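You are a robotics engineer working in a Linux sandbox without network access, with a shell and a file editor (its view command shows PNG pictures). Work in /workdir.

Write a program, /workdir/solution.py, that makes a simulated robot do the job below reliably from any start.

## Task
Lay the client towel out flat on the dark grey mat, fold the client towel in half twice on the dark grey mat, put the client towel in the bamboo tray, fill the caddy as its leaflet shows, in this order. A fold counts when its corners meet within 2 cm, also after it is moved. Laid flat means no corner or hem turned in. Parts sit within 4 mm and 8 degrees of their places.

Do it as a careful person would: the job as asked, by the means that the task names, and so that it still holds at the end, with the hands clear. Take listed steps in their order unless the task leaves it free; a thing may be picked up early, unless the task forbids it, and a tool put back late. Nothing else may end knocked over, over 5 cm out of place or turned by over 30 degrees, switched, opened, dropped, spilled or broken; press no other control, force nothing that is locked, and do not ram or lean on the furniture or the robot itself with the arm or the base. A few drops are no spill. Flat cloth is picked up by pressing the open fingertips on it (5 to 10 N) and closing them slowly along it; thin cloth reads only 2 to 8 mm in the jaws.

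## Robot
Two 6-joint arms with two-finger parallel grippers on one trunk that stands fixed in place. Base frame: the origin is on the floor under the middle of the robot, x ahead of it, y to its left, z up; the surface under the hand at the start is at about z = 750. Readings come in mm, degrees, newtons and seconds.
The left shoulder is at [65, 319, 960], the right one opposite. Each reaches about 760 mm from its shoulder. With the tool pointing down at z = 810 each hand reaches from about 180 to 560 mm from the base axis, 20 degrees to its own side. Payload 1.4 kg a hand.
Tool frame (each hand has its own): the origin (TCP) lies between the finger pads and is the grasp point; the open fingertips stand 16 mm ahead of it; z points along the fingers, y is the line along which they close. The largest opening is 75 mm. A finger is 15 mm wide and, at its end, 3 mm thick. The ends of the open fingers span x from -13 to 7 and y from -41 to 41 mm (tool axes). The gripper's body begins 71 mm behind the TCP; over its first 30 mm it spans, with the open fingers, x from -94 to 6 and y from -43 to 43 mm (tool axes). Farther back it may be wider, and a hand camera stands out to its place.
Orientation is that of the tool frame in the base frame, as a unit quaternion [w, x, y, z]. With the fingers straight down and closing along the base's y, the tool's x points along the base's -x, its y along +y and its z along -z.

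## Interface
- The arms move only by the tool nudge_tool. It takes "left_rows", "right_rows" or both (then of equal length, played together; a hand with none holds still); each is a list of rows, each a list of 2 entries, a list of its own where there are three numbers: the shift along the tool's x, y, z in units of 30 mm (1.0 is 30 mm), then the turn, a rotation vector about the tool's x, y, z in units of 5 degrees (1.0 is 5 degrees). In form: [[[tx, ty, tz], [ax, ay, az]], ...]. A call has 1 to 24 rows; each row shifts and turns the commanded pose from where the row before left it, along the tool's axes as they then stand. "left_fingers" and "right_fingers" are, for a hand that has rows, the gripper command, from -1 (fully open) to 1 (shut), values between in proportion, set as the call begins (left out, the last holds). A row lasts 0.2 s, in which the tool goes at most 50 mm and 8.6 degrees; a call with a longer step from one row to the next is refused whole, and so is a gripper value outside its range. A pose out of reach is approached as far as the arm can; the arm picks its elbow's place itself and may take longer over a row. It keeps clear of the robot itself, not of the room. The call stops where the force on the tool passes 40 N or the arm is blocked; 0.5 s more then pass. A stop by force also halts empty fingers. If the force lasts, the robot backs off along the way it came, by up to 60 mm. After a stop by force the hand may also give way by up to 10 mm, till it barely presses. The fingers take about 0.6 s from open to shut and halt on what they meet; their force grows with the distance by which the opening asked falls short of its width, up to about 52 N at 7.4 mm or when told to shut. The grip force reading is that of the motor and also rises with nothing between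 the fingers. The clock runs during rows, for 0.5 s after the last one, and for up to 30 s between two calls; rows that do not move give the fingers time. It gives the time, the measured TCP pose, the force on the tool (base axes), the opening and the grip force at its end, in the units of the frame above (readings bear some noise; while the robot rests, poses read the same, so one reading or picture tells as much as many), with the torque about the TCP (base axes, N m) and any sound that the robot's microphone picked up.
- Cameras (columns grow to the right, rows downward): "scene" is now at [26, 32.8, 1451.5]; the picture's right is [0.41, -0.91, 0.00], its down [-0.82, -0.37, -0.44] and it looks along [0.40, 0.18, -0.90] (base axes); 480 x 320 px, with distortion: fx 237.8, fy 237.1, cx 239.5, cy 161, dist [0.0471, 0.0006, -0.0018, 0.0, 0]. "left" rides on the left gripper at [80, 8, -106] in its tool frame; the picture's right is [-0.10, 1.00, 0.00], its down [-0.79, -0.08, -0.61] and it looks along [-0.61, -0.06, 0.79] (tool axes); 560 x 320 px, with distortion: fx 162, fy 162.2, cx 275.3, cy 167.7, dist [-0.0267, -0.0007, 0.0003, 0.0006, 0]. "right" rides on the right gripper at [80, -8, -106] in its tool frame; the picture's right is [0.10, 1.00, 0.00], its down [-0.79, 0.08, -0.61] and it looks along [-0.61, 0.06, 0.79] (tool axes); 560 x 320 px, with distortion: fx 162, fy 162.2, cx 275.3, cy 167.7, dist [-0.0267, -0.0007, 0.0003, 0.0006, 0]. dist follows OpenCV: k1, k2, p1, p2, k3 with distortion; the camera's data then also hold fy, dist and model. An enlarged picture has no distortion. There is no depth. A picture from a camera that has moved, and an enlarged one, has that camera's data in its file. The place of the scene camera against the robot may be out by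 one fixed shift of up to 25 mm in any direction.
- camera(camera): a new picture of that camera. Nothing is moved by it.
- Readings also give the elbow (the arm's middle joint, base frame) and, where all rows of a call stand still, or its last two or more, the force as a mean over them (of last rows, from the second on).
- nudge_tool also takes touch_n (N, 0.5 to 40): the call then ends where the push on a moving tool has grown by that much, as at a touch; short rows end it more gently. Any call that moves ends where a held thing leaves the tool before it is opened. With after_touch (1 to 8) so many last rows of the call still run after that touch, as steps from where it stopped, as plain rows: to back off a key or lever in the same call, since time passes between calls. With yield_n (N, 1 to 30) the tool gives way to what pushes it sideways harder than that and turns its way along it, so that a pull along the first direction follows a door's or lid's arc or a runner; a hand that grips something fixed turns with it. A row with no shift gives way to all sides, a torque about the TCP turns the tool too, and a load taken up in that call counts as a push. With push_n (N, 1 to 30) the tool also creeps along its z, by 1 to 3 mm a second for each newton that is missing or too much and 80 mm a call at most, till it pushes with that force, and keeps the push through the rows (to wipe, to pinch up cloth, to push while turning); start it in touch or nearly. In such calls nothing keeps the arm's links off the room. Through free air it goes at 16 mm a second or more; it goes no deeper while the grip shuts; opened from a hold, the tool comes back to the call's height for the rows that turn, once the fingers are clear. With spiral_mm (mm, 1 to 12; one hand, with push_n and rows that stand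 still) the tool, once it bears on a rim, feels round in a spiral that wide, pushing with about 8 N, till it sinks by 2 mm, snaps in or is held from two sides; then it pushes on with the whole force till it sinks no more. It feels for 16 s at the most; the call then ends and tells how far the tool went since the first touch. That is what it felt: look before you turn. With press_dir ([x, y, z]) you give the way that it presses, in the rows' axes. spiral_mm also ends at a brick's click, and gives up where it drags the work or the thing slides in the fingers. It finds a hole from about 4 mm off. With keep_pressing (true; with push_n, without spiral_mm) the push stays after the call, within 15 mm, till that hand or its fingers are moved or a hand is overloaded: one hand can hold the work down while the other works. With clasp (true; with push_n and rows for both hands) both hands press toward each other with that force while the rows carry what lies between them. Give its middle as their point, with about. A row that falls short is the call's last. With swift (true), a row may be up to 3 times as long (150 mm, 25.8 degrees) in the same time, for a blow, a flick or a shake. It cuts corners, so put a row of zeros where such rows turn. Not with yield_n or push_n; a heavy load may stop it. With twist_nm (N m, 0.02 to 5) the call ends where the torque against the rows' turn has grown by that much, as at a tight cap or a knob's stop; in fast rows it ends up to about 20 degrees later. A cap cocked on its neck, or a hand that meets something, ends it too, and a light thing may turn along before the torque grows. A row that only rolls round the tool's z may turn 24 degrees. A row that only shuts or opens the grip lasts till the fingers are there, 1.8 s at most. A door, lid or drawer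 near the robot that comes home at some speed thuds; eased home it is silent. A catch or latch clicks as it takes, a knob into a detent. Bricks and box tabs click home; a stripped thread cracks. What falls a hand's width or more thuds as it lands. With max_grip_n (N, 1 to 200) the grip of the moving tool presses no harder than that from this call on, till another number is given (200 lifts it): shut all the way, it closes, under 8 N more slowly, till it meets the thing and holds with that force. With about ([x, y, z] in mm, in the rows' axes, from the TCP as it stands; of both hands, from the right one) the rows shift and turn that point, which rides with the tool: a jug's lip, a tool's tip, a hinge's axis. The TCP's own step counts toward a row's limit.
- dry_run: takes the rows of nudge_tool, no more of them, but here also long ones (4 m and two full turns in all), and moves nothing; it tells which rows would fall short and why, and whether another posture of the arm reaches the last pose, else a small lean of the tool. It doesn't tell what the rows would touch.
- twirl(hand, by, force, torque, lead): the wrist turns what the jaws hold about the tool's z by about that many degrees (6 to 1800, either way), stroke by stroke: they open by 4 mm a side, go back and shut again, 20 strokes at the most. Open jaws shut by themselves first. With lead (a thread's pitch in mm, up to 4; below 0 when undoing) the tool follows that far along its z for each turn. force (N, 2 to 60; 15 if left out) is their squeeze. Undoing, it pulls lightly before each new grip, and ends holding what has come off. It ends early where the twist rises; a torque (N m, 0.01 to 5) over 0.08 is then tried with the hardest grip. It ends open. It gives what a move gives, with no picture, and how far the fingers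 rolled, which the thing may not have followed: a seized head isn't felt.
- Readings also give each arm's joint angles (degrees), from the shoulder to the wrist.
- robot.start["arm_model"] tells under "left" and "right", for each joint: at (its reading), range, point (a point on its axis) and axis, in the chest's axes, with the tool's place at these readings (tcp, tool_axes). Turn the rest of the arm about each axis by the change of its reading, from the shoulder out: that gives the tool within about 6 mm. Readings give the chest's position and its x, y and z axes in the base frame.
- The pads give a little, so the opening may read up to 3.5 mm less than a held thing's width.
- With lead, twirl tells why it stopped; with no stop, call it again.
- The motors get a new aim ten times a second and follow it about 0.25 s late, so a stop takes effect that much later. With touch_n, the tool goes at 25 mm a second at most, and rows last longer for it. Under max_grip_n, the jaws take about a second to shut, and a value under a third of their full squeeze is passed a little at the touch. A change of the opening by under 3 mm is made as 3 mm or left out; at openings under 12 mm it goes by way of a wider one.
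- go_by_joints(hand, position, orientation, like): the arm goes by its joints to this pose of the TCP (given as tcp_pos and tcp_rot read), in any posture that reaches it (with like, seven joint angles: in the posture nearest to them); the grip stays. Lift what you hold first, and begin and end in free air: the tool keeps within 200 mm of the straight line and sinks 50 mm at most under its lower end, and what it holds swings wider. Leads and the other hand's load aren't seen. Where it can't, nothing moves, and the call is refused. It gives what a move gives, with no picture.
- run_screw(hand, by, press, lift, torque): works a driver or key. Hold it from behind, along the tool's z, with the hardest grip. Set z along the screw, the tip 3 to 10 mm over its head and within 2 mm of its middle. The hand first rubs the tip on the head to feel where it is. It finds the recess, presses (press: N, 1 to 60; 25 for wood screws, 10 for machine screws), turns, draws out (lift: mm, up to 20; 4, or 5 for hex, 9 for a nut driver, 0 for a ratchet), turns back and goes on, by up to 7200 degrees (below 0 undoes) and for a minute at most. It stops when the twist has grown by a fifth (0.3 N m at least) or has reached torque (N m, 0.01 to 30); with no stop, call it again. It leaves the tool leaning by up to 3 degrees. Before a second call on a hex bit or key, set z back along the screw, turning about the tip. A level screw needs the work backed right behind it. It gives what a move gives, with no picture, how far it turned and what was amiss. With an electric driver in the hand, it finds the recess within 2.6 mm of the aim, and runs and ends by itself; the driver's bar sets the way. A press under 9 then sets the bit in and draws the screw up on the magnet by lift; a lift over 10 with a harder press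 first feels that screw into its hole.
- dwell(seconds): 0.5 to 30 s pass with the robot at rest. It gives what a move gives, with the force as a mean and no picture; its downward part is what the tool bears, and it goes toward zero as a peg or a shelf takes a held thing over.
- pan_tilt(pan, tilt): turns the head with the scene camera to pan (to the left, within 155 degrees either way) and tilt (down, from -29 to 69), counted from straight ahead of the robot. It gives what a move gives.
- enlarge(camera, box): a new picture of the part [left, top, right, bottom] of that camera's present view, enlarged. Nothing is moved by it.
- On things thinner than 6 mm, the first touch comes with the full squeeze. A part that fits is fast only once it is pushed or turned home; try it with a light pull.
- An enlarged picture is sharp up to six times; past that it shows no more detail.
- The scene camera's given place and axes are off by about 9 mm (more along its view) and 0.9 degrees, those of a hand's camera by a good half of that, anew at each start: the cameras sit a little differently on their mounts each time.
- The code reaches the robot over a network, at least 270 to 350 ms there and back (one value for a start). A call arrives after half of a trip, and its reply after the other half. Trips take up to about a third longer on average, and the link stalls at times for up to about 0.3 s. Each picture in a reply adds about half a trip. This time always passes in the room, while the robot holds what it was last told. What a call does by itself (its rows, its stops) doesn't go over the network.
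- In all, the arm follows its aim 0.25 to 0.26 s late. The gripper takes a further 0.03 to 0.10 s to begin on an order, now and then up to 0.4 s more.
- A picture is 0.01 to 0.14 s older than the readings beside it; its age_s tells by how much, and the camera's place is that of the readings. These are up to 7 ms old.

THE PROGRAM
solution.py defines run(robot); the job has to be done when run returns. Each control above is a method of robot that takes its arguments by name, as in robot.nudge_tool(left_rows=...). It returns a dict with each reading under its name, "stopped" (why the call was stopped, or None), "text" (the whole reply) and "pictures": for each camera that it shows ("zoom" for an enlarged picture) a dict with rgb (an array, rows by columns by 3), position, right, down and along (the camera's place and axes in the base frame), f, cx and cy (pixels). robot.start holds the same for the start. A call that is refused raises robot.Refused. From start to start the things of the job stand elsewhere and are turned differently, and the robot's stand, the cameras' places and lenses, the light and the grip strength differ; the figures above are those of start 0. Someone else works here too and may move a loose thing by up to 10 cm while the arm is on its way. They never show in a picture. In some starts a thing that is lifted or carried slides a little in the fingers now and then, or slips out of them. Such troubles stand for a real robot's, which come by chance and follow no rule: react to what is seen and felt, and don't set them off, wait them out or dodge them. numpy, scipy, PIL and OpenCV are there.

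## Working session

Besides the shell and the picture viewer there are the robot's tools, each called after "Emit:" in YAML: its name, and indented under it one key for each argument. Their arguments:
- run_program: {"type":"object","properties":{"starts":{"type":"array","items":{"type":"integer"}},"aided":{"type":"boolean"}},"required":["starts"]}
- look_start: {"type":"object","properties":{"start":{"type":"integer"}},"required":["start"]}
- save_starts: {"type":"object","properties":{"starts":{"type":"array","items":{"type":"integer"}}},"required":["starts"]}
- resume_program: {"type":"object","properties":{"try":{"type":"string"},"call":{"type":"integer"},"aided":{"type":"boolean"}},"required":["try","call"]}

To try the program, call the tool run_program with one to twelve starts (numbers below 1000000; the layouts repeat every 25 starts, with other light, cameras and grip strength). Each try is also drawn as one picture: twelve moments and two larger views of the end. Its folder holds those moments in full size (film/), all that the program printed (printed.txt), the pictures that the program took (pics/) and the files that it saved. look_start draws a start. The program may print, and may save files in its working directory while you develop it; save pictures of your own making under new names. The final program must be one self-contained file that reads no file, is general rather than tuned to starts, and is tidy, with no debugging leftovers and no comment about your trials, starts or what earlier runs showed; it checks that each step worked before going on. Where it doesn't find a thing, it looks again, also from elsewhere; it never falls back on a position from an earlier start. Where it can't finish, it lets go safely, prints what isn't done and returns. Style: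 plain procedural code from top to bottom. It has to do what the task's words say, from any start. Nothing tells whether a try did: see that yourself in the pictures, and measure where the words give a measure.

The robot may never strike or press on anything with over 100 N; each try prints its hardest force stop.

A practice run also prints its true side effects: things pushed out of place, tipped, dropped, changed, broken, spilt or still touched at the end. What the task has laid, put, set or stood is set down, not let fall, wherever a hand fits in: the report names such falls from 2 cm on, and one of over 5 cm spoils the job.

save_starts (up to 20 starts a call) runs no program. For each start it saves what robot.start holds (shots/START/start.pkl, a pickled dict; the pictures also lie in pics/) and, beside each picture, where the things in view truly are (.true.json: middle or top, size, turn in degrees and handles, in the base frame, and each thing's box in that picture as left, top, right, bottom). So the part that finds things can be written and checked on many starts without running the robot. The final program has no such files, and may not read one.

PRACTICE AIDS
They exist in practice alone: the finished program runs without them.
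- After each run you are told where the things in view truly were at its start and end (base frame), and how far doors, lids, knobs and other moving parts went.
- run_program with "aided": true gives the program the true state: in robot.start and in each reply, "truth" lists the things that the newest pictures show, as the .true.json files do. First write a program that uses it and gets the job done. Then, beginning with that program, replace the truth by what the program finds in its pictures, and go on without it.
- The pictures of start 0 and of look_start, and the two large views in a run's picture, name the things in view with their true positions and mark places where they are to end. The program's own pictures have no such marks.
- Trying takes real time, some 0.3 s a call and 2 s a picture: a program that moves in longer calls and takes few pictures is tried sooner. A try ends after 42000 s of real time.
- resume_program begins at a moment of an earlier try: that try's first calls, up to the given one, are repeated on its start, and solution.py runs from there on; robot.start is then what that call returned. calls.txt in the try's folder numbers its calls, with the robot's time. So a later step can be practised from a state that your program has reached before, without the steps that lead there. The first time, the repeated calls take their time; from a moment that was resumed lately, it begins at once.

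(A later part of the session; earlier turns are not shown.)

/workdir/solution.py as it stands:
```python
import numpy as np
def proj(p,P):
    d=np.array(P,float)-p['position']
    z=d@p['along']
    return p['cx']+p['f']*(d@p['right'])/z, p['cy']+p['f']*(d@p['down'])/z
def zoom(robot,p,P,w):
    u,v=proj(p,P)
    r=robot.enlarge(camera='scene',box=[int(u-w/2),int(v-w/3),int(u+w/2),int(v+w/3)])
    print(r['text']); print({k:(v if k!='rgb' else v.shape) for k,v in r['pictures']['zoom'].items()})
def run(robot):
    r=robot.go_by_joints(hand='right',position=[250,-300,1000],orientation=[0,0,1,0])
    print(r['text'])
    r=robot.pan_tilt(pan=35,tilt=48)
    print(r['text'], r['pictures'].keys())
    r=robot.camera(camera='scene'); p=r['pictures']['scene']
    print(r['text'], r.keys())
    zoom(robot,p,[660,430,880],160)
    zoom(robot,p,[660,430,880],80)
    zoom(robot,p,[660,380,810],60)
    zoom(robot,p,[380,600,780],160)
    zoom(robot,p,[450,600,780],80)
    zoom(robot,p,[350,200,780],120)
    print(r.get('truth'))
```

Emit:
run_program:
  starts: [0,1]
  aided: true

```text
start 0: the program ran to its end; ended at 7 s after 9 calls; force stops 0; side effects: none; picture: runs/004_start0/film.png
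truly, at the start (base frame, mm): client towel middle [377.0, 177.0, 774.0], its own corners [[275.0, 150.0, 753.0], [400.0, 201.0, 753.0], [509.0, 234.0, 753.0], [272.0, 138.0, 753.0]], 22% lying open; dark grey mat top [380.0, 250.0, 750.0], turned -90.0 degrees; bamboo tray top [395.0, -98.0, 754.0], turned -110.0 degrees; manicure caddy middle [445.0, 593.0, 770.0], turned -92.0 degrees; base coat bottle middle [262.0, 658.0, 797.0], turned 111.0 degrees; cherry polish bottle middle [396.0, 388.0, 789.0], turned 161.0 degrees; top coat bottle middle [210.0, 575.0, 797.0], turned -2.0 degrees; nail prep bottle middle [337.0, 662.0, 797.0], turned -92.0 degrees; small oil bottle middle [247.0, 441.0, 764.0], turned 179.0 degrees; hand cream tube middle [203.0, 621.0, 800.0], turned 87.0 degrees; nail dusting brush middle [205.0, 758.0, 765.0], turned -3.0 degrees; bamboo tray middle [395.0, -98.0, 760.0], turned -110.0 degrees; caddy board middle [345.0, 596.0, 754.0], turned -92.0 degrees
truly, at the end (base frame, mm): client towel middle [377.0, 177.0, 774.0], its own corners [[275.0, 150.0, 753.0], [400.0, 201.0, 753.0], [509.0, 234.0, 753.0], [272.0, 138.0, 753.0]], 22% lying open; dark grey mat top [380.0, 250.0, 750.0], turned -90.0 degrees; bamboo tray top [395.0, -98.0, 754.0], turned -110.0 degrees; manicure caddy middle [445.0, 593.0, 770.0], turned -92.0 degrees; base coat bottle middle [262.0, 658.0, 797.0], turned 111.0 degrees; cherry polish bottle middle [396.0, 388.0, 789.0], turned 161.0 degrees; top coat bottle middle [210.0, 575.0, 797.0], turned -2.0 degrees; nail prep bottle middle [337.0, 662.0, 797.0], turned -92.0 degrees; small oil bottle middle [247.0, 441.0, 764.0], turned 179.0 degrees; hand cream tube middle [203.0, 621.0, 800.0],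 turned 87.0 degrees; nail dusting brush middle [205.0, 758.0, 765.0], turned -3.0 degrees; caddy board middle [345.0, 596.0, 754.0], turned -92.0 degrees; bamboo tray middle [395.0, -98.0, 760.0], turned -110.0 degrees
rray([  39.4,   59.7, 1476.8]), 'right': array([ 0.5731, -0.8195,  0.    ]), 'down': array([-0.6083, -0.4254, -0.6701]), 'along': array([ 0.5491,  0.384 , -0.7423]), 'f': 1431.4, 'cx': 553.9, 'cy': 180.9, 'age_s': 0.031, 'rgb': (320, 480, 3)}
4.02 times; it has an f, cx and cy of its own
{'position': array([  39.4,   59.7, 1476.8]), 'right': array([ 0.5731, -0.8195,  0.    ]), 'down': array([-0.6083, -0.4254, -0.6701]), 'along': array([ 0.5491,  0.384 , -0.7423]), 'f': 955.2, 'cx': 162.5, 'cy': -116.1, 'age_s': 0.029, 'rgb': (320, 480, 3)}
[{'name': 'client towel', 'centre': [377.0, 177.0, 774.0], 'corners': [[293.0, 114.0, 753.0], [479.0, 155.0, 798.0], [509.0, 234.0, 753.0], [274.0, 222.0, 760.0]], 'top_z': 840.0, 'own_corners': [[275.0, 150.0, 753.0], [400.0, 201.0, 753.0], [509.0, 234.0, 753.0], [272.0, 138.0, 753.0]], 'lies_open': 0.22}, {'name': 'dark grey mat', 'top': [380.0, 250.0, 750.0], 'size': [470.0, 390.0], 'yaw': -90.0}, {'name': 'bamboo tray', 'top': [395.0, -98.0, 754.0], 'size': [208.0, 258.0], 'yaw': -110.0}, {'name': 'manicure caddy', 'centre': [445.0, 593.0, 770.0], 'size': [184.0, 98.0, 24.0], 'yaw': -92.0, 'tilt': 0, 'foot_top_z': [758.0, 782.0]}, {'name': 'base coat bottle', 'centre': [262.0, 658.0, 797.0], 'size': [29.0, 29.0, 78.0], 'yaw': 111.0, 'tilt': 0, 'foot_top_z': [758.0, 836.0]}, {'name': 'cherry polish bottle', 'centre': [396.0, 388.0, 789.0], 'size': [29.0, 29.0, 78.0], 'yaw': 161.0, 'tilt': 0, 'foot_top_z': [750.0, 828.0]}, {'name': 'top coat bottle', 'centre': [210.0, 575.0, 797.0], 'size': [29.0, 29.0, 78.0], 'yaw':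 -2.0, 'tilt': 0, 'foot_top_z': [758.0, 836.0]}, {'name': 'nail prep bottle', 'centre': [337.0, 662.0, 797.0], 'size': [29.0, 29.0, 78.0], 'yaw': -92.0, 'tilt': 0, 'foot_top_z': [758.0, 836.0]}, {'name': 'small oil bottle', 'centre': [247.0, 441.0, 764.0], 'size': [29.0, 29.0, 78.0], 'yaw': 179.0, 'tilt': 90, 'foot_top_z': [747.0, 782.0]}, {'name': 'hand cream tube', 'centre': [203.0, 621.0, 800.0], 'size': [29.0, 29.0, 85.0], 'yaw': 87.0, 'tilt': 0, 'foot_top_z': [758.0, 843.0]}, {'name': 'nail dusting brush', 'centre': [205.0, 758.0, 765.0], 'size': [31.0, 31.0, 76.0], 'yaw': -3.0, 'tilt': 89, 'foot_top_z': [747.0, 783.0]}, {'name': 'caddy board', 'centre': [345.0, 596.0, 754.0], 'size': [200.0, 320.0, 8.0], 'yaw': -92.0, 'tilt': 0, 'foot_top_z': [750.0, 758.0]}, {'name': 'bamboo tray', 'centre': [395.0, -98.0, 760.0], 'size': [220.0, 270.0, 20.0], 'yaw': -110.0, 'tilt': 0, 'foot_top_z': [750.0, 770.0]}]

start 1: the program ran to its end; ended at 7 s after 9 calls; force stops 0; side effects: none; picture: runs/004_start1/film.png
truly, at the start (base frame, mm): client towel middle [330.0, 221.0, 779.0], its own corners [[244.0, 164.0, 753.0], [350.0, 249.0, 753.0], [447.0, 294.0, 753.0], [231.0, 186.0, 778.0]], 19% lying open; dark grey mat top [380.0, 250.0, 750.0], turned -90.0 degrees; bamboo tray top [374.0, -22.0, 754.0], turned -83.0 degrees; manicure caddy middle [504.0, 531.0, 770.0], turned 98.0 degrees; base coat bottle middle [237.0, 513.0, 797.0], turned -139.0 degrees; cherry polish bottle middle [340.0, 447.0, 764.0], turned 1.0 degrees; top coat bottle middle [315.0, 669.0, 797.0], turned -155.0 degrees; nail prep bottle middle [372.0, 688.0, 797.0], turned -40.0 degrees; small oil bottle middle [390.0, 607.0, 797.0], turned 10.0 degrees; hand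 cream tube middle [476.0, 748.0, 764.0], turned 175.0 degrees; nail dusting brush middle [223.0, 581.0, 796.0], turned 89.0 degrees; bamboo tray middle [374.0, -22.0, 760.0], turned -83.0 degrees; caddy board middle [373.0, 594.0, 754.0], turned -91.0 degrees
truly, at the end (base frame, mm): client towel middle [330.0, 221.0, 779.0], its own corners [[244.0, 164.0, 753.0], [350.0, 249.0, 753.0], [447.0, 294.0, 753.0], [231.0, 186.0, 778.0]], 19% lying open; dark grey mat top [380.0, 250.0, 750.0], turned -90.0 degrees; bamboo tray top [374.0, -22.0, 754.0], turned -83.0 degrees; manicure caddy middle [504.0, 531.0, 770.0], turned 98.0 degrees; base coat bottle middle [237.0, 513.0, 797.0], turned -139.0 degrees; cherry polish bottle middle [340.0, 447.0, 764.0], turned 1.0 degrees; top coat bottle middle [315.0, 669.0, 797.0], turned -155.0 degrees; nail prep bottle middle [372.0, 688.0, 797.0], turned -40.0 degrees; small oil bottle middle [390.0, 607.0, 797.0], turned 10.0 degrees; hand cream tube middle [476.0, 748.0, 764.0], turned 175.0 degrees; nail dusting brush middle [223.0, 581.0, 796.0], turned 89.0 degrees; caddy board middle [373.0, 594.0, 754.0], turned -91.0 degrees; bamboo tray middle [374.0, -22.0, 760.0], turned -83.0 degrees
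': array([  39.1,   59.7, 1476.7]), 'right': array([ 0.5744, -0.8186,  0.    ]), 'down': array([-0.6087, -0.4271, -0.6686]), 'along': array([ 0.5473,  0.384 , -0.7436]), 'f': 1216.5, 'cx': 505.9, 'cy': 180.7, 'age_s': 0.03, 'rgb': (320, 480, 3)}
4.02 times; it has an f, cx and cy of its own
{'position': array([  39.1,   59.7, 1476.7]), 'right': array([ 0.5744, -0.8186,  0.    ]), 'down': array([-0.6087, -0.4271, -0.6686]), 'along': array([ 0.5473,  0.384 , -0.7436]), 'f': 812.1, 'cx': 174.3, 'cy': -72.2, 'age_s': 0.026, 'rgb': (320, 480, 3)}
[{'name': 'client towel', 'centre': [330.0, 221.0, 779.0], 'corners': [[226.0, 170.0, 753.0], [425.0, 217.0, 773.0], [404.0, 314.0, 772.0], [223.0, 234.0, 762.0]], 'top_z': 850.0, 'own_corners': [[244.0, 164.0, 753.0], [350.0, 249.0, 753.0], [447.0, 294.0, 753.0], [231.0, 186.0, 778.0]], 'lies_open': 0.19}, {'name': 'dark grey mat', 'top': [380.0, 250.0, 750.0], 'size': [470.0, 390.0], 'yaw': -90.0}, {'name': 'bamboo tray', 'top': [374.0, -22.0, 754.0], 'size': [208.0, 258.0], 'yaw': -83.0}, {'name': 'manicure caddy', 'centre': [504.0, 531.0, 770.0], 'size': [184.0, 98.0, 24.0], 'yaw': 98.0, 'tilt': 0, 'foot_top_z': [758.0, 782.0]}, {'name': 'base coat bottle', 'centre': [237.0, 513.0, 797.0], 'size': [29.0, 29.0, 78.0], 'yaw': -139.0, 'tilt': 0, 'foot_top_z': [758.0, 836.0]}, {'name': 'cherry polish bottle', 'centre': [340.0, 447.0, 764.0], 'size': [29.0, 29.0, 78.0], 'yaw': 1.0, 'tilt': 90, 'foot_top_z': [747.0, 781.0]}, {'name': 'top coat bottle', 'centre': [315.0, 669.0, 797.0], 'size': [29.0, 29.0, 78.0], 'yaw': -155.0, 'tilt': 0, 'foot_top_z': [758.0, 836.0]}, {'name': 'nail prep bottle', 'centre': [372.0, 688.0, 797.0], 'size': [29.0, 29.0, 78.0], 'yaw': -40.0, 'tilt': 0, 'foot_top_z': [758.0, 836.0]}, {'name': 'small oil bottle',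 'centre': [390.0, 607.0, 797.0], 'size': [29.0, 29.0, 78.0], 'yaw': 10.0, 'tilt': 0, 'foot_top_z': [758.0, 836.0]}, {'name': 'hand cream tube', 'centre': [476.0, 748.0, 764.0], 'size': [29.0, 29.0, 85.0], 'yaw': 175.0, 'tilt': 92, 'foot_top_z': [747.0, 780.0]}, {'name': 'nail dusting brush', 'centre': [223.0, 581.0, 796.0], 'size': [31.0, 31.0, 76.0], 'yaw': 89.0, 'tilt': 0, 'foot_top_z': [758.0, 834.0]}, {'name': 'caddy board', 'centre': [373.0, 594.0, 754.0], 'size': [200.0, 320.0, 8.0], 'yaw': -91.0, 'tilt': 0, 'foot_top_z': [750.0, 758.0]}, {'name': 'bamboo tray', 'centre': [374.0, -22.0, 760.0], 'size': [220.0, 270.0, 20.0], 'yaw': -83.0, 'tilt': 0, 'foot_top_z': [750.0, 770.0]}]
```

```bash
cd /workdir; ls -R runs/004_start0 | head -50; head -c 2500 runs/004_start0/printed.txt; cat runs/004_start0/calls.txt; cat > dev/mont.py <<'E'
import sys,cv2,numpy as np,glob
out=sys.argv[1]; cols=int(sys.argv[2]); fs=sys.argv[3:]
ims=[cv2.imread(f) for f in fs]
h=max(i.shape[0] for i in ims); w=max(i.shape[1] for i in ims)
rows=(len(ims)+cols-1)//cols
M=np.zeros((rows*h,cols*w,3),np.uint8)
for k,(i,f) in enumerate(zip(ims,fs)):
    r,c=divmod(k,cols); M[r*h:r*h+i.shape[0],c*w:c*w+i.shape[1]]=i
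    cv2.putText(M,f.replace('runs/','').replace('/pics','').replace('.png','')[-28:],(c*w+3,r*h+12),0,0.42,(0,0,255),1)
cv2.imwrite(out,M)
E
python3 dev/mont.py my/a.png 3 runs/004_start0/pics/*zoom*.png runs/004_start1/pics/*zoom*.png
```

```text
runs/004_start0:
calls.txt
film
film.png
pics
printed.txt
solution.py

runs/004_start0/film:
00_0s.png
01_0s.png
02_0s.png
03_3s.png
04_3s.png
05_3s.png
06_3s.png
07_3s.png
08_3s.png
09_7s.png
10_7s.png
11_7s.png

runs/004_start0/pics:
000_left.json
000_left.png
000_right.json
000_right.png
000_scene.json
000_scene.png
003_scene.json
003_scene.png
004_zoom.json
004_zoom.png
005_zoom.json
005_zoom.png
006_zoom.json
006_zoom.png
007_zoom.json
007_zoom.png
008_zoom.json
008_zoom.png
009_zoom.json
009_zoom.png
time: 1.5
left_tcp_pos: [83.6, 557.5, 979.5]
left_tcp_rot: [-0.002, -0.005, 1.0, -0.002]
left_ft_force: [0.2, 1.3, 0.4]
left_moment: [-0.04, -0.03, -0.01]
left_width: 74.9
left_grasp_force: 0.1
left_joint angles: [-75.3, -1.0, 0.0, 105.8, 75.4, 90.1, -74.6]
left_elbow: [64.1, 314.9, 1223.9]
right_tcp_pos: [246.9, -298.6, 1001.2]
right_tcp_rot: [-0.009, 0.018, 1.0, -0.004]
right_ft_force: [1.6, 0.3, 1.4]
right_moment: [-0.02, 0.05, -0.04]
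right_width: 74.9
right_grasp_force: 0.0
right_joint angles: [0.2, -8.0, 0.0, 107.4, 81.6, 90.5, 2.3]
right_elbow: [43.1, -300.1, 1220.8]
chest position: [-0.2, -0.1, 960.1]
chest axes: [[1.0, -0.0001, 0.0], [0.0001, 1.0, 0.0], [0.0, 0.0, 1.0]]
head pan, tilt: [24.5, 63.6]
time: 3.0
left_tcp_pos: [83.5, 557.5, 979.5]
left_tcp_rot: [-0.002, -0.005, 1.0, -0.002]
left_ft_force: [0.0, 0.5, 0.8]
left_moment: [-0.01, -0.01, 0.0]
left_width: 74.9
left_grasp_force: 0.0
left_joint angles: [-75.3, -1.0, 0.0, 105.8, 75.4, 90.1, -74.6]
left_elbow: [64.1, 314.9, 1223.9]
right_tcp_pos: [248.5, -301.0, 1000.2]
right_tcp_rot: [-0.003, 0.005, 1.0, -0.004]
right_ft_force: [0.8, 0.9, 0.7]
right_moment: [-0.04, 0.06, -0.04]
right_width: 74.9
right_grasp_force: 0.1
right_joint angles: [0.0, -8.2, 0.0, 107.7, 80.9, 90.5, 0.5]
right_elbow: [43.1, -300.1, 1220.8]
chest position: [-0.1, -0.1, 960.1]
chest axes: [[1.0, 0.0, 0.0], [0.0, 1.0, 0.0], [0.0, 0.0, 1.0]]
head pan, tilt: [35.0, 47.9] dict_keys([])
taken dict_keys(['stopped', 'text', 'taken', 'truth', 'pictures'])
3.00 times; it has an f, cx and cy of its own
{'position': array([  39.4,   59.7, 1476.8]), 'right': array([ 0.5731, -0.8195,  0.    ]), 'down': array([-0.6083, -0.4254, -0.6701]), 'along': array([ 0.5491,  0.384 , -0.7423]), 'f': 714.1, 'cx': 202.9, 'cy': 265.6, 'age_s': 0.037, 'rgb': (320, 480, 3)}
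6.01 times; it has an f, cx and cy of its own
{'position': array([  39.4,   59.7, 1476.8]), 'right': array([ 0.5731, -0.8195,  0.    ]), 'down': array([-0.6083, -0.4254, -0.6701]), 'along': array([ 0.5491,  0.384 , -0.7423]), 'f': 1429.9, 'cx': 165.0, 'cy': 372.9, 'age_s': 0.048, 'rgb': (320, 480, 3)}
7.99 times; it has an f, cx and cy of its own
{'position': array([  39.4,   59.7, 1476.8]), 'right': array([ 0.5731, -0.8195,  0.    ]), 'down': array([-0.6083, -0.4254, -0.6701]), 'along': array([ 0.5491,  0.384 , -0.7423]), 'f': 1899.0, 'cx': 60.9, 'cy': 295.8, 'age_s': 0.026, 'rgb': (320, 480, 3)}
2.99 times; it has an f, cx and cy of its own
{'position': array([  39.4,   59.7, 1476.8]1 1.5 s go_by_joints
2 3.0 s pan_tilt
3 3.5 s camera
4 4.0 s enlarge
5 4.5 s enlarge
6 4.9 s enlarge
7 5.5 s enlarge
8 6.1 s enlarge
9 6.6 s enlarge
```

View /workdir/my/a.png

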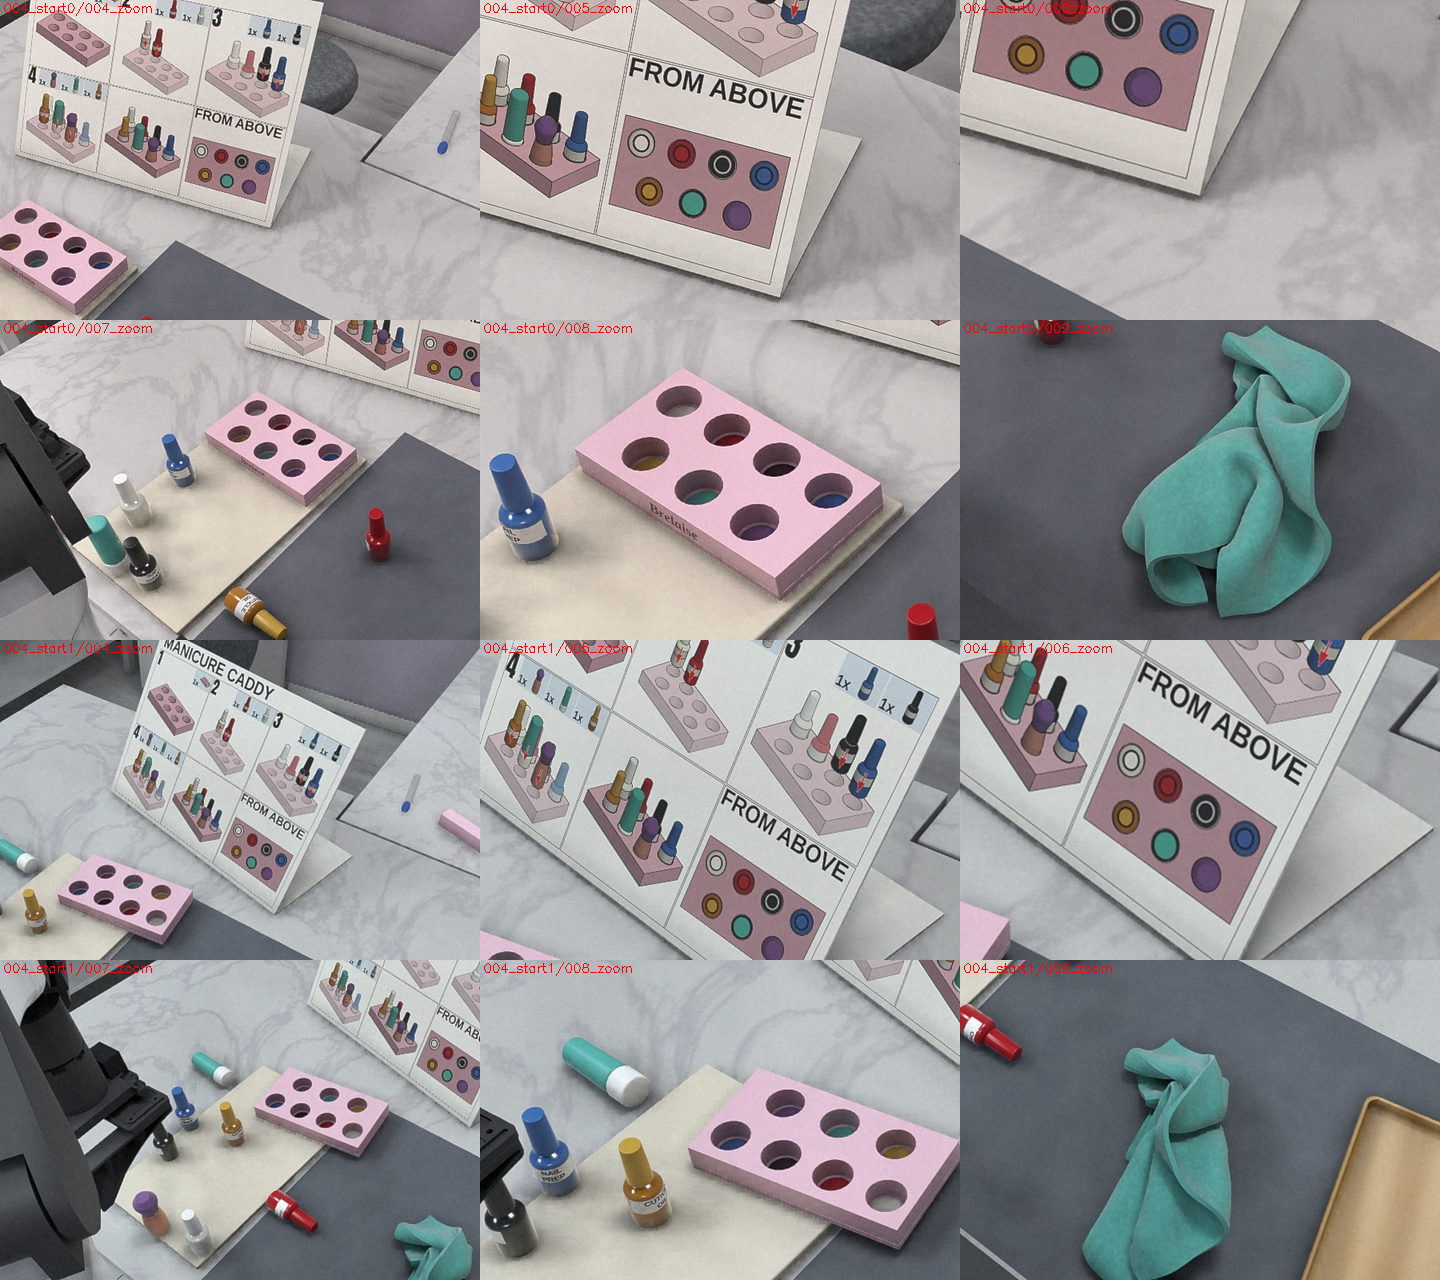

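View /workdir/runs/004_start0/film.png

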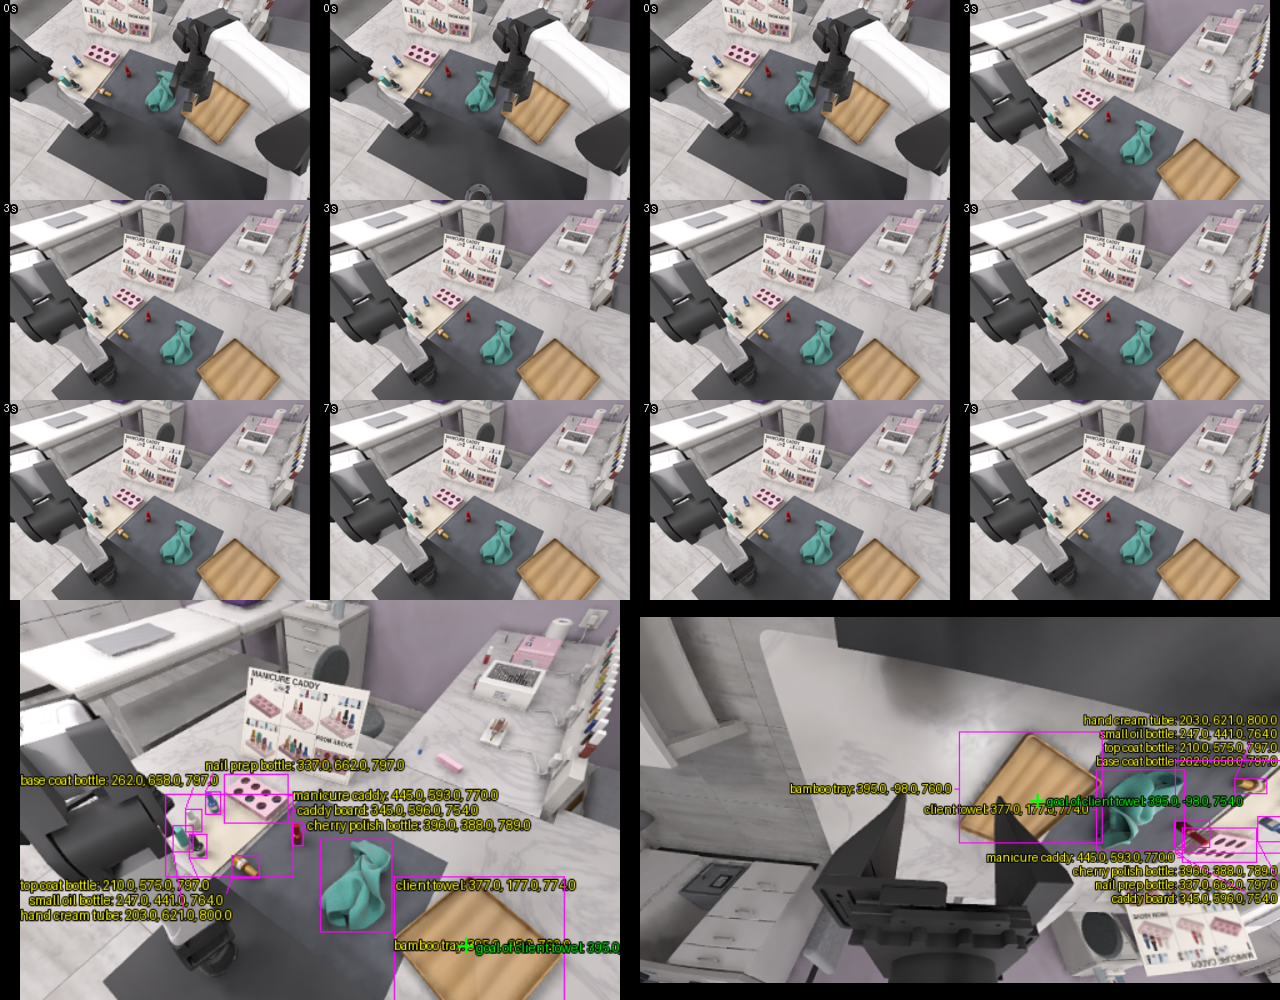

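```bash
cd /workdir; cat > dev/lib0.py <<'E'
import pickle, time, os
import numpy as np, cv2
from scipy.spatial.transform import Rotation as Rot
from scipy.optimize import least_squares
np.set_printoptions(precision=1, suppress=True, linewidth=200)
S = {}
LOG = []
def log(*a):
    with open('log.txt','a') as f: print(*a, file=f)
def pose(p, R):
    T = np.eye(4); T[:3,:3] = R; T[:3,3] = p; return T
def rv(v): return Rot.from_rotvec(np.radians(np.asarray(v,float))).as_matrix()
DOWN = np.diag([-1.,1,-1])
def tool(yaw, pitch=0, roll=0):
    return rv([0,0,yaw]) @ DOWN @ rv([0,-pitch,0]) @ rv([roll,0,0])
def read_pose(r, h):
    q = r[h+'_tcp_rot']
    return pose(r[h+'_tcp_pos'], Rot.from_quat([q[1],q[2],q[3],q[0]]).as_matrix())
def fk(m, q):
    T = np.eye(4)
    for i in (0,1,3,4,5,6):
        a = np.array(m['axis'][i]); a = a/np.linalg.norm(a); p = np.array(m['point'][i])
        R = rv(a*(q[i]-m['at'][i])); T = T @ pose(p-R@p, R)
    T = T @ pose(m['tcp'], np.array(m['tool_axes']).T)
    T[2,3] += 960
    return T
def begin(robot):
    S['robot'] = robot; S['r'] = robot.start
    if 'left_tcp_pos' not in robot.start: S['r'] = robot.dwell(seconds=0.5)
    S['cmd'] = {h: read_pose(S['r'],h) for h in ('left','right')}
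def interp(A,B,t):
    w = Rot.from_matrix(A[:3,:3].T@B[:3,:3]).as_rotvec()
    return pose(A[:3,3]+(B[:3,3]-A[:3,3])*t, A[:3,:3]@Rot.from_rotvec(w*t).as_matrix())
def diff(A,B):
    D = np.linalg.inv(A)@B
    return D[:3,3], np.degrees(Rot.from_matrix(D[:3,:3]).as_rotvec())
def wdiff(A,B):
    return B[:3,3]-A[:3,3], np.degrees(Rot.from_matrix(B[:3,:3]@A[:3,:3].T).as_rotvec())
def move(paths, step=35, turn=7, fingers=None, hold=0, **kw):
    paths = {h:(p if isinstance(p,list) else [p]) for h,p in paths.items()}
    seq = {h:[S['cmd'][h]] for h in paths}
    for k in range(len(next(iter(paths.values())))):
        n = 1
        for h in paths:
            d,w = diff(seq[h][-1], paths[h][k])
            n = max(n, int(np.ceil(np.linalg.norm(d)/step)), int(np.ceil(np.linalg.norm(w)/turn)))
        for h in paths:
            A = seq[h][-1]; seq[h] += [interp(A,paths[h][k],(i+1)/n) for i in range(n)]
    for h in paths: seq[h] += [seq[h][-1]]*hold
    N = len(next(iter(seq.values())))-1
    for a in range(0,N,24):
        args = dict(kw); b = min(N,a+24)
        for h in paths:
            rows = [diff(seq[h][i],seq[h][i+1]) for i in range(a,b)]
            args[h+'_rows'] = [[(d/30).tolist(),(w/5).tolist()] for d,w in rows]
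            if fingers is not None: args[h+'_fingers'] = fingers
        r = S['r'] = S['robot'].nudge_tool(**args)
        for h in paths: S['cmd'][h] = seq[h][b]
        if r['stopped']:
            log('STOP', r['stopped'])
            for h in paths: S['cmd'][h] = read_pose(r,h)
            break
    return r
def jump(h,T,like=None):
    q = Rot.from_matrix(T[:3,:3]).as_quat()
    kw = {} if like is None else {'like':list(like)}
    r = S['r'] = S['robot'].go_by_joints(hand=h, position=T[:3,3].tolist(), orientation=[q[3],q[0],q[1],q[2]], **kw)
    S['cmd'][h] = T.copy(); return r
def rep(tag,h):
    r = S['r']; d,w = wdiff(S['cmd'][h], read_pose(r,h))
    extra = [l for l in r['text'].split('\n') if not l.startswith(('time','left_','right_','chest','head'))]
    log(f"{r['time']:.1f}", tag, h, 'at', np.array(r[h+'_tcp_pos']), 'err', d, w, 'F', np.array(r[h+'_ft_force']), 'w', r[h+'_width'], r[h+'_grasp_force'], extra if extra else '')
def proj(p,P):
    d=np.array(P,float)-p['position']; z=d@p['along']
    return np.array([p['cx']+p['f']*(d@p['right'])/z, p['cy']+p['f']*(d@p['down'])/z]).T
def snap(cam,tag=''):
    r = S['robot'].camera(camera=cam); p = r['pictures'][cam]
    LOG.append(dict(tag=tag,cam=cam,pic=p,r={k:v for k,v in S['r'].items() if k!='pictures'},truth=r.get('truth'))); S['truth']=r.get('truth'); return p
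def zoom(cam,p,P,w,tag=''):
    u,v = proj(p,P); H,W = p['rgb'].shape[:2]; h = w*H/W
    u = np.clip(u,w/2,W-w/2); v = np.clip(v,h/2,H-h/2)
    r = S['robot'].enlarge(camera=cam, box=[int(u-w/2),int(v-h/2),int(u+w/2),int(v+h/2)]); z = r['pictures']['zoom']
    LOG.append(dict(tag=tag,cam=cam+'z',pic=z,r={k:v for k,v in S['r'].items() if k!='pictures'},truth=r.get('truth'))); S['truth']=r.get('truth'); return z
def thing(name):
    return [t for t in S['truth'] if t['name']==name][0]
def dump(): pickle.dump(LOG, open('log.pkl','wb'))
E
cat > dev/e1.py <<'E'
def run(robot):
    begin(robot); t0=time.time()
    log(os.getcwd(), os.listdir('.'))
    h='left'
    for i in range(3):
        r=move({h:S['cmd'][h]}); rep('zero',h)
    log(list(r.keys()), list(r['pictures'].keys()), time.time()-t0)
    jump('right',pose([250,-250,1000],tool(0))); rep('jump','right')
    move({'right':S['cmd']['right']}); rep('zero','right')
    move({h:pose([350,450,950],tool(20))}); rep('far',h)
    for i in range(2):
        S['r']=robot.dwell(seconds=1); rep('dwell',h)
    for ax in range(3):
        for d in (1,1,1,1,-1,-1,-1,-1,5,-5,20,-20):
            T=S['cmd'][h].copy(); T[ax,3]+=d
            move({h:T}); rep(f'ax{ax} {d}',h)
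    log(time.time()-t0)
    move({h:pose([500,330,900],tool(0))}); rep('far',h)
    move({h:pose([500,330,800],tool(0))}); rep('far',h)
    T0=S['cmd'][h].copy()
    r=move({h:pose([500,330,740],tool(0))},step=4,touch_n=5); rep('touch',h); log(r['text'])
    for i in range(2):
        r=move({h:S['cmd'][h]},hold=2); rep('zero',h)
    for i in range(5):
        T=S['cmd'][h].copy(); T[2,3]-=2
        r=move({h:T},hold=2); rep('down2',h)
    T=S['cmd'][h].copy(); T[2,3]+=40
    r=move({h:T},hold=2); rep('up40',h)
    log(time.time()-t0)
E
cat dev/lib0.py dev/e1.py > solution.py
```

```text
(no output)
```

Emit:
run_program:
  starts: [5]

```text
start 5: the program ran to its end; ended at 69 s after 55 calls; force stops 0; side effects: none; picture: runs/005_start5/film.png
truly, at the start (base frame, mm): client towel middle [281.0, 161.0, 780.0], its own corners [[181.0, 144.0, 753.0], [311.0, 174.0, 753.0], [417.0, 168.0, 753.0], [174.0, 161.0, 792.0]], 18% lying open; dark grey mat top [380.0, 250.0, 750.0], turned -90.0 degrees; bamboo tray top [340.0, -19.0, 754.0], turned -80.0 degrees; manicure caddy middle [464.0, 684.0, 770.0], turned 7.0 degrees; base coat bottle middle [264.0, 700.0, 797.0], turned -6.0 degrees; cherry polish bottle middle [479.0, 529.0, 797.0], turned -80.0 degrees; top coat bottle middle [207.0, 574.0, 797.0], turned -41.0 degrees; nail prep bottle middle [428.0, 533.0, 797.0], turned -52.0 degrees; small oil bottle middle [353.0, 568.0, 797.0], turned -30.0 degrees; hand cream tube middle [200.0, 675.0, 800.0], turned 124.0 degrees; nail dusting brush middle [263.0, 515.0, 796.0], turned -93.0 degrees; bamboo tray middle [340.0, -19.0, 760.0], turned -80.0 degrees; caddy board middle [338.0, 603.0, 754.0], turned -94.0 degrees
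truly, at the end (base frame, mm): client towel middle [281.0, 161.0, 780.0], its own corners [[181.0, 144.0, 753.0], [311.0, 174.0, 753.0], [417.0, 168.0, 753.0], [174.0, 161.0, 792.0]], 18% lying open; dark grey mat top [380.0, 250.0, 750.0], turned -90.0 degrees; bamboo tray top [340.0, -19.0, 754.0], turned -80.0 degrees; manicure caddy middle [464.0, 684.0, 770.0], turned 7.0 degrees; base coat bottle middle [264.0, 700.0, 797.0], turned -6.0 degrees; cherry polish bottle middle [479.0, 529.0, 797.0], turned -80.0 degrees; top coat bottle middle [207.0, 574.0, 797.0], turned -41.0 degrees; nail prep bottle middle [428.0, 533.0, 797.0], turned -52.0 degrees; small oil bottle middle [353.0, 568.0, 797.0], turned -30.0 degrees; hand cream tube middle [200.0, 675.0, 800.0], turned 124.0 degrees; nail dusting brush middle [263.0, 515.0, 796.0], turned -93.0 degrees; caddy leaflet middle [732.0, 526.0, 883.0], turned -91.0 degrees; caddy board middle [338.0, 603.0, 754.0], turned -94.0 degrees; bamboo tray middle [340.0, -19.0, 760.0], turned -80.0 degrees
```

```bash
cd /workdir; ls runs runs/*start5; cat runs/*start5/log.txt
```

```text
runs:
002_start1
004_start0
004_start1
005_start5

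runs/005_start5:
calls.txt
film
film.png
log.txt
pics
printed.txt
solution.py
/workdir/runs/005_start5 ['.link', 'solution.py', 'printed.txt', 'pics']
0.9 zero left at [156.7 545.4 979.7] err [-0.2  0.1 -0.1] [-0.   0.1 -0. ] F [-0.5 -0.6  0.1] w 75.0 0.0 ["left joints allow a turn about the tool's z of: [50.0, -190.0]"]
2.0 zero left at [156.7 545.4 979.7] err [-0.2  0.1 -0.1] [-0.   0.1 -0. ] F [-0.9 -0.3  0. ] w 75.0 0.1 ["left joints allow a turn about the tool's z of: [50.0, -190.0]"]
3.1 zero left at [156.7 545.4 979.7] err [-0.2  0.1 -0.1] [-0.   0.1 -0. ] F [-0.5  0.4 -0.2] w 75.0 0.0 ["left joints allow a turn about the tool's z of: [50.0, -190.0]"]
['stopped', 'text', 'time', 'left_tcp_pos', 'left_tcp_rot', 'left_ft_force', 'left_mean force', 'left_moment', 'left_width', 'left_grasp_force', 'left_joint angles', 'left_elbow', 'right_tcp_pos', 'right_tcp_rot', 'right_ft_force', 'right_mean force', 'right_moment', 'right_width', 'right_grasp_force', 'right_joint angles', 'right_elbow', "left joints allow a turn about the tool's z of", 'chest position', 'chest axes', 'head pan, tilt', 'pictures'] [] 1.7224249839782715
4.6 jump right at [ 246.5 -250.2 1000.9] err [-3.5 -0.2  0.9] [-0.5  1.  -1.7] F [1.8 0.5 0.8] w 75.0 0.1 
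5.7 zero right at [ 249.  -250.7 1000.4] err [-1.  -0.7  0.4] [-0.3  0.5 -0.3] F [2.7 0.7 1.5] w 75.0 0.1 ["right joints allow a turn about the tool's z of: [110.0, -140.0]"]
8.1 far left at [351.3 448.1 952. ] err [ 1.3 -1.9  2. ] [-0.2 -0.  -1.2] F [-4.3 -1.6 -1.2] w 75.0 0.1 ["left joints allow a turn about the tool's z of: [110.0, -130.0]"]
9.9 dwell left at [351.4 448.  951.9] err [ 1.4 -2.   1.9] [-0.2 -0.  -0.5] F [-3.2 -2.7 -1.5] w 75.0 0.0 
11.8 dwell left at [351.4 448.  951.9] err [ 1.4 -2.   1.9] [-0.2 -0.  -0.5] F [-3.3 -1.6 -0.6] w 75.0 0.1 
12.8 ax0 1 left at [351.2 448.6 951.5] err [ 0.2 -1.4  1.5] [-0.2 -0.  -0.4] F [-3.5 -1.8 -0.6] w 75.0 0.1 ["left joints allow a turn about the tool's z of: [110.0, -130.0]"]
14.0 ax0 1 left at [350.9 448.7 950.2] err [-1.1 -1.3  0.2] [-0.4  0.2 -0.4] F [-3.4 -2.  -0.4] w 75.0 0.1 ["left joints allow a turn about the tool's z of: [110.0, -130.0]"]
15.0 ax0 1 left at [352.8 449.5 950.8] err [-0.2 -0.5  0.8] [-0.2  0.1 -0.5] F [-3.7 -2.  -0.7] w 75.0 0.1 ["left joints allow a turn about the tool's z of: [110.0, -130.0]"]
16.1 ax0 1 left at [352.8 449.5 950.8] err [-1.2 -0.5  0.8] [-0.2  0.1 -0.5] F [-3.6 -2.2 -1. ] w 75.0 0.0 ["left joints allow a turn about the tool's z of: [110.0, -130.0]"]
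17.2 ax0 -1 left at [352.6 450.2 950.6] err [-0.4  0.2  0.6] [-0.2 -0.  -0.3] F [-2.  -1.1  0.7] w 75.0 0.0 ["left joints allow a turn about the tool's z of: [110.0, -130.0]"]
18.2 ax0 -1 left at [350.3 449.5 949.5] err [-1.7 -0.5 -0.5] [-0.4  0.3 -0.2] F [3.3 1.  0.8] w 75.0 0.0 ["left joints allow a turn about the tool's z of: [110.0, -130.0]"]
19.3 ax0 -1 left at [350.1 449.2 949.2] err [-0.9 -0.8 -0.8] [-0.4  0.4 -0.3] F [3.1 2.3 0.5] w 75.0 0.0 ["left joints allow a turn about the tool's z of: [110.0, -130.0]"]
20.4 ax0 -1 left at [349.2 449.4 949.2] err [-0.8 -0.6 -0.8] [-0.4  0.4 -0.2] F [5.  1.9 1.1] w 75.0 0.1 ["left joints allow a turn about the tool's z of: [110.0, -130.0]"]
21.4 ax0 5 left at [353.5 450.4 950.6] err [-1.5  0.4  0.6] [-0.2 -0.  -0.4] F [-4.  -1.3 -1.6] w 75.0 0.0 ["left joints allow a turn about the tool's z of: [110.0, -130.0]"]
22.5 ax0 -5 left at [349.3 450.1 948.7] err [-0.7  0.1 -1.3] [-0.6  0.5 -0.1] F [4.4 2.  1.2] w 75.0 0.0 ["left joints allow a turn about the tool's z of: [110.0, -130.0]"]
23.6 ax0 20 left at [370.7 451.5 950.2] err [0.7 1.5 0.2] [ 0.  -0.7 -0.7] F [-3.2 -1.4 -1.2] w 75.0 0.0 ["left joints allow a turn about the tool's z of: [110.0, -130.0]"]
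24.6 ax0 -20 left at [347.6 447.8 949.3] err [-2.4 -2.2 -0.7] [-0.6  0.7  0.6] F [3.8 1.2 0.7] w 75.0 0.1 ["left joints allow a turn about the tool's z of: [110.0, -130.0]"]
25.7 ax1 1 left at [348.  449.9 949.1] err [-2.  -1.1 -0.9] [-0.6  0.5  0.6] F [ 1.8  0.2 -0.9] w 75.0 0.1 ["left joints allow a turn about the tool's z of: [110.0, -130.0]"]
26.8 ax1 1 left at [347.8 450.7 948.9] err [-2.2 -1.3 -1.1] [-0.4  0.4  0.6] F [2.9 1.4 0.3] w 75.0 0.1 ["left joints allow a turn about the tool's z of: [110.0, -130.0]"]
27.9 ax1 1 left at [348.3 451.2 949. ] err [-1.7 -1.8 -1. ] [-0.4  0.3  0.6] F [-2.4 -1.9 -1.4] w 75.0 0.2 ["left joints allow a turn about the tool's z of: [110.0, -130.0]"]
28.9 ax1 1 left at [348.5 452.5 949.4] err [-1.5 -1.5 -0.6] [-0.3  0.2  0.6] F [-3.  -2.2 -1.4] w 75.0 0.0 ["left joints allow a turn about the tool's z of: [110.0, -130.0]"]
30.0 ax1 -1 left at [348.7 452.  949.4] err [-1.3 -1.  -0.6] [-0.3  0.2  0.5] F [ 0.  -0.1 -0.3] w 75.0 0.0 ["left joints allow a turn about the tool's z of: [110.0, -130.0]"]
31.1 ax1 -1 left at [349.9 451.4 949.8] err [-0.1 -0.6 -0.2] [-0.2  0.1  0.3] F [-3.2 -1.4 -2.5] w 75.0 0.0 ["left joints allow a turn about the tool's z of: [110.0, -130.0]"]
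32.1 ax1 -1 left at [349.7 450.6 949.8] err [-0.3 -0.4 -0.2] [-0.3  0.2  0.1] F [2.1 2.6 0.9] w 75.0 0.1 ["left joints allow a turn about the tool's z of: [110.0, -130.0]"]
33.2 ax1 -1 left at [349.7 450.1 949.8] err [-0.3  0.1 -0.2] [-0.3  0.2  0. ] F [3.  2.3 1.1] w 75.0 0.1 ["left joints allow a turn about the tool's z of: [110.0, -130.0]"]
34.3 ax1 5 left at [348.7 453.7 950. ] err [-1.3 -1.3  0. ] [-0.2  0.1  0.6] F [-2.9 -2.1 -1.6] w 75.0 0.1 ["left joints allow a turn about the tool's z of: [110.0, -130.0]"]
35.3 ax1 -5 left at [349.  450.1 949.3] err [-1.   0.1 -0.7] [-0.4  0.2  0. ] F [2.9 2.1 0.1] w 75.0 0.1 ["left joints allow a turn about the tool's z of: [110.0, -130.0]"]
36.4 ax1 20 left at [349.5 469.3 950.7] err [-0.5 -0.7  0.7] [ 0.1 -0.5  0.9] F [-4.2 -2.2 -1.6] w 75.0 0.1 ["left joints allow a turn about the tool's z of: [110.0, -130.0]"]
37.5 ax1 -20 left at [348.7 450.1 947.9] err [-1.3  0.1 -2.1] [-0.6  0.6 -0.7] F [4.1 2.5 1.1] w 75.0 0.1 ["left joints allow a turn about the tool's z of: [110.0, -130.0]"]
38.5 ax2 1 left at [349.  450.3 948.4] err [-1.   0.3 -2.6] [-0.4  0.4 -0.4] F [ 2.5  1.9 -0.2] w 75.0 0.0 ["left joints allow a turn about the tool's z of: [110.0, -130.0]"]
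39.6 ax2 1 left at [349.9 449.9 948.9] err [-0.1 -0.1 -3.1] [-0.4  0.3 -0.5] F [ 0.5 -0.2 -1.5] w 75.0 0.0 ["left joints allow a turn about the tool's z of: [110.0, -130.0]"]
40.7 ax2 1 left at [350.9 450.1 949.8] err [ 0.9  0.1 -3.2] [-0.2  0.1 -0.5] F [-0.5  1.2 -1.2] w 75.0 0.0 ["left joints allow a turn about the tool's z of: [110.0, -130.0]"]
41.7 ax2 1 left at [351.6 450.6 950.8] err [ 1.6  0.6 -3.2] [-0.2 -0.  -0.4] F [-0.8 -0.2 -1.5] w 75.0 0.1 ["left joints allow a turn about the tool's z of: [110.0, -130.0]"]
42.8 ax2 -1 left at [351.8 450.2 950.8] err [ 1.8  0.2 -2.2] [-0.2 -0.  -0.4] F [ 0.7  1.  -1.8] w 75.0 0.2 ["left joints allow a turn about the tool's z of: [110.0, -130.0]"]
43.9 ax2 -1 left at [351.6 450.5 950.7] err [ 1.6  0.5 -1.3] [-0.2 -0.  -0.4] F [4.2 2.4 0.9] w 75.0 0.0 ["left joints allow a turn about the tool's z of: [110.0, -130.0]"]
44.9 ax2 -1 left at [349.3 449.6 949.6] err [-0.7 -0.4 -1.4] [-0.4  0.3 -0.3] F [4.6 2.9 0.5] w 75.0 0.0 ["left joints allow a turn about the tool's z of: [110.0, -130.0]"]
46.0 ax2 -1 left at [349.2 449.8 949.5] err [-0.8 -0.2 -0.5] [-0.4  0.3 -0.3] F [ 0.3  0.4 -0.1] w 75.0 0.0 ["left joints allow a turn about the tool's z of: [110.0, -130.0]"]
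47.1 ax2 5 left at [351.5 451.4 953.4] err [ 1.5  1.4 -1.6] [-0.1 -0.1 -0.3] F [ 0.6 -0.2 -1.8] w 75.0 0.1 ["left joints allow a turn about the tool's z of: [110.0, -130.0]"]
48.1 ax2 -5 left at [348.7 450.2 950.2] err [-1.3  0.2  0.2] [-0.4  0.4 -0.3] F [1.2 1.1 0.9] w 75.0 0.1 ["left joints allow a turn about the tool's z of: [110.0, -130.0]"]
49.2 ax2 20 left at [353.8 452.9 968.5] err [ 3.8  2.9 -1.5] [ 0.1 -0.7 -0.2] F [-0.4 -1.7 -2. ] w 75.0 0.1 ["left joints allow a turn about the tool's z of: [110.0, -130.0]"]
50.3 ax2 -20 left at [345.5 448.6 950. ] err [-4.5 -1.4  0. ] [-0.9  1.  -0.2] F [3.9 2.4 0.7] w 75.0 0.1 ["left joints allow a turn about the tool's z of: [110.0, -130.0]"]
29.585179090499878
52.5 far left at [501.3 330.7 899.7] err [ 1.3  0.7 -0.3] [-0.3 -0.8 -0.2] F [-8.5 -0.6 -0.7] w 75.0 0.1 ["left joints allow a turn about the tool's z of: [110.0, -120.0]"]
54.0 far left at [493.  331.  802.8] err [-7.   1.   2.8] [-0.3  1.  -0.2] F [-0.7  0.5  1.6] w 75.0 0.1 ["left joints allow a turn about the tool's z of: [110.0, -120.0]"]
STOP stopped in row 12 (left hand): the force on the tool changed by as much as was asked; the commanded pose now lies on the row's line, as far along as the tool got
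57.2 touch left at [498.9 330.2 767.1] err [0. 0. 0.] [0. 0. 0.] F [-5.1 -0.5  0.3] w 75.0 0.1 ["left joints allow a turn about the tool's z of: [110.0, -120.0]", "stopped in row 12 (left hand): the force on the tool changed by as much as was asked; the commanded pose now lies on the row's line, as far along as the tool got"]
time: 57.2
left_tcp_pos: [498.9, 330.2, 767.1]
left_tcp_rot: [0.0, 0.003, 1.0, -0.003]
left_ft_force: [-5.1, -0.5, 0.3]
left_moment: [-0.02, -0.01, 0.01]
left_width: 75.0
left_grasp_force: 0.1
left_joint angles: [-3.7, 59.4, 0.0, 64.6, 56.1, 89.6, -4.0]
left_elbow: [307.1, 316.2, 1094.1]
right_tcp_pos: [248.9, -250.9, 1000.5]
right_tcp_rot: [-0.004, 0.004, 1.0, -0.003]
right_ft_force: [-0.3, -1.0, 0.3]
right_moment: [-0.01, 0.02, -0.02]
right_width: 75.0
right_grasp_force: 0.1
right_joint angles: [12.0, -6.9, 0.0, 106.5, 80.9, 90.3, 12.5]
right_elbow: [49.0, -302.1, 1222.0]
left joints allow a turn about the tool's z of: [110.0, -120.0]
chest position: [0.1, -0.0, 959.9]
chest axes: [[1.0, 0.0, 0.0], [0.0, 1.0, 0.0], [0.0, 0.0, 1.0]]
head pan, tilt: [28.6, 62.3]
stopped in row 12 (left hand): the force on the tool changed by as much as was asked; the commanded pose now lies on the row's line, as far along as the tool got
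58.7 zero left at [501.4 329.9 767.4] err [ 2.5 -0.3  0.3] [-0.  -0.3 -0.1] F [-6.9 -0.6  0.3] w 75.0 0.0 ["left joints allow a turn about the tool's z of: [110.0, -120.0]"]
60.2 zero left at [501.4 329.9 767.4] err [ 2.5 -0.3  0.3] [-0.  -0.3 -0.1] F [-6.3 -0.5  1.5] w 75.0 0.0 ["left joints allow a turn about the tool's z of: [110.0, -120.0]"]
61.6 down2 left at [501.  330.1 766.3] err [ 2.1 -0.1  1.2] [-0.  -0.2  0. ] F [-1.7  0.2  1.9] w 75.0 0.1 ["left joints allow a turn about the tool's z of: [110.0, -120.0]"]
63.1 down2 left at [501.  329.8 766. ] err [ 2.1 -0.4  2.9] [-0.  -0.1  0. ] F [-3.3  0.4  3.4] w 75.0 0.2 ["left joints allow a turn about the tool's z of: [110.0, -120.0]"]
64.6 down2 left at [500.8 330.6 765.7] err [1.9 0.4 4.6] [-0.  -0.1  0. ] F [0.3 1.1 6.8] w 74.8 0.1 ["left joints allow a turn about the tool's z of: [110.0, -120.0]"]
66.0 down2 left at [500.7 330.4 765.2] err [1.8 0.2 6.1] [-0.2 -0.1  0.1] F [ 0.2  1.2 10.7] w 74.8 0.1 ["left joints allow a turn about the tool's z of: [110.0, -120.0]"]
67.5 down2 left at [500.4 329.9 764.8] err [ 1.5 -0.3  7.7] [-0.2  0.   0.1] F [ 0.5  0.4 10.9] w 74.8 0.0 ["left joints allow a turn about the tool's z of: [110.0, -120.0]"]
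69.2 up40 left at [499.  330.6 793.8] err [ 0.1  0.4 -3.3] [-0.1  0.3  0.1] F [ 1.  -0.1 -2. ] w 75.0 0.1 ["left joints allow a turn about the tool's z of: [110.0, -120.0]"]
41.05550408363342
```

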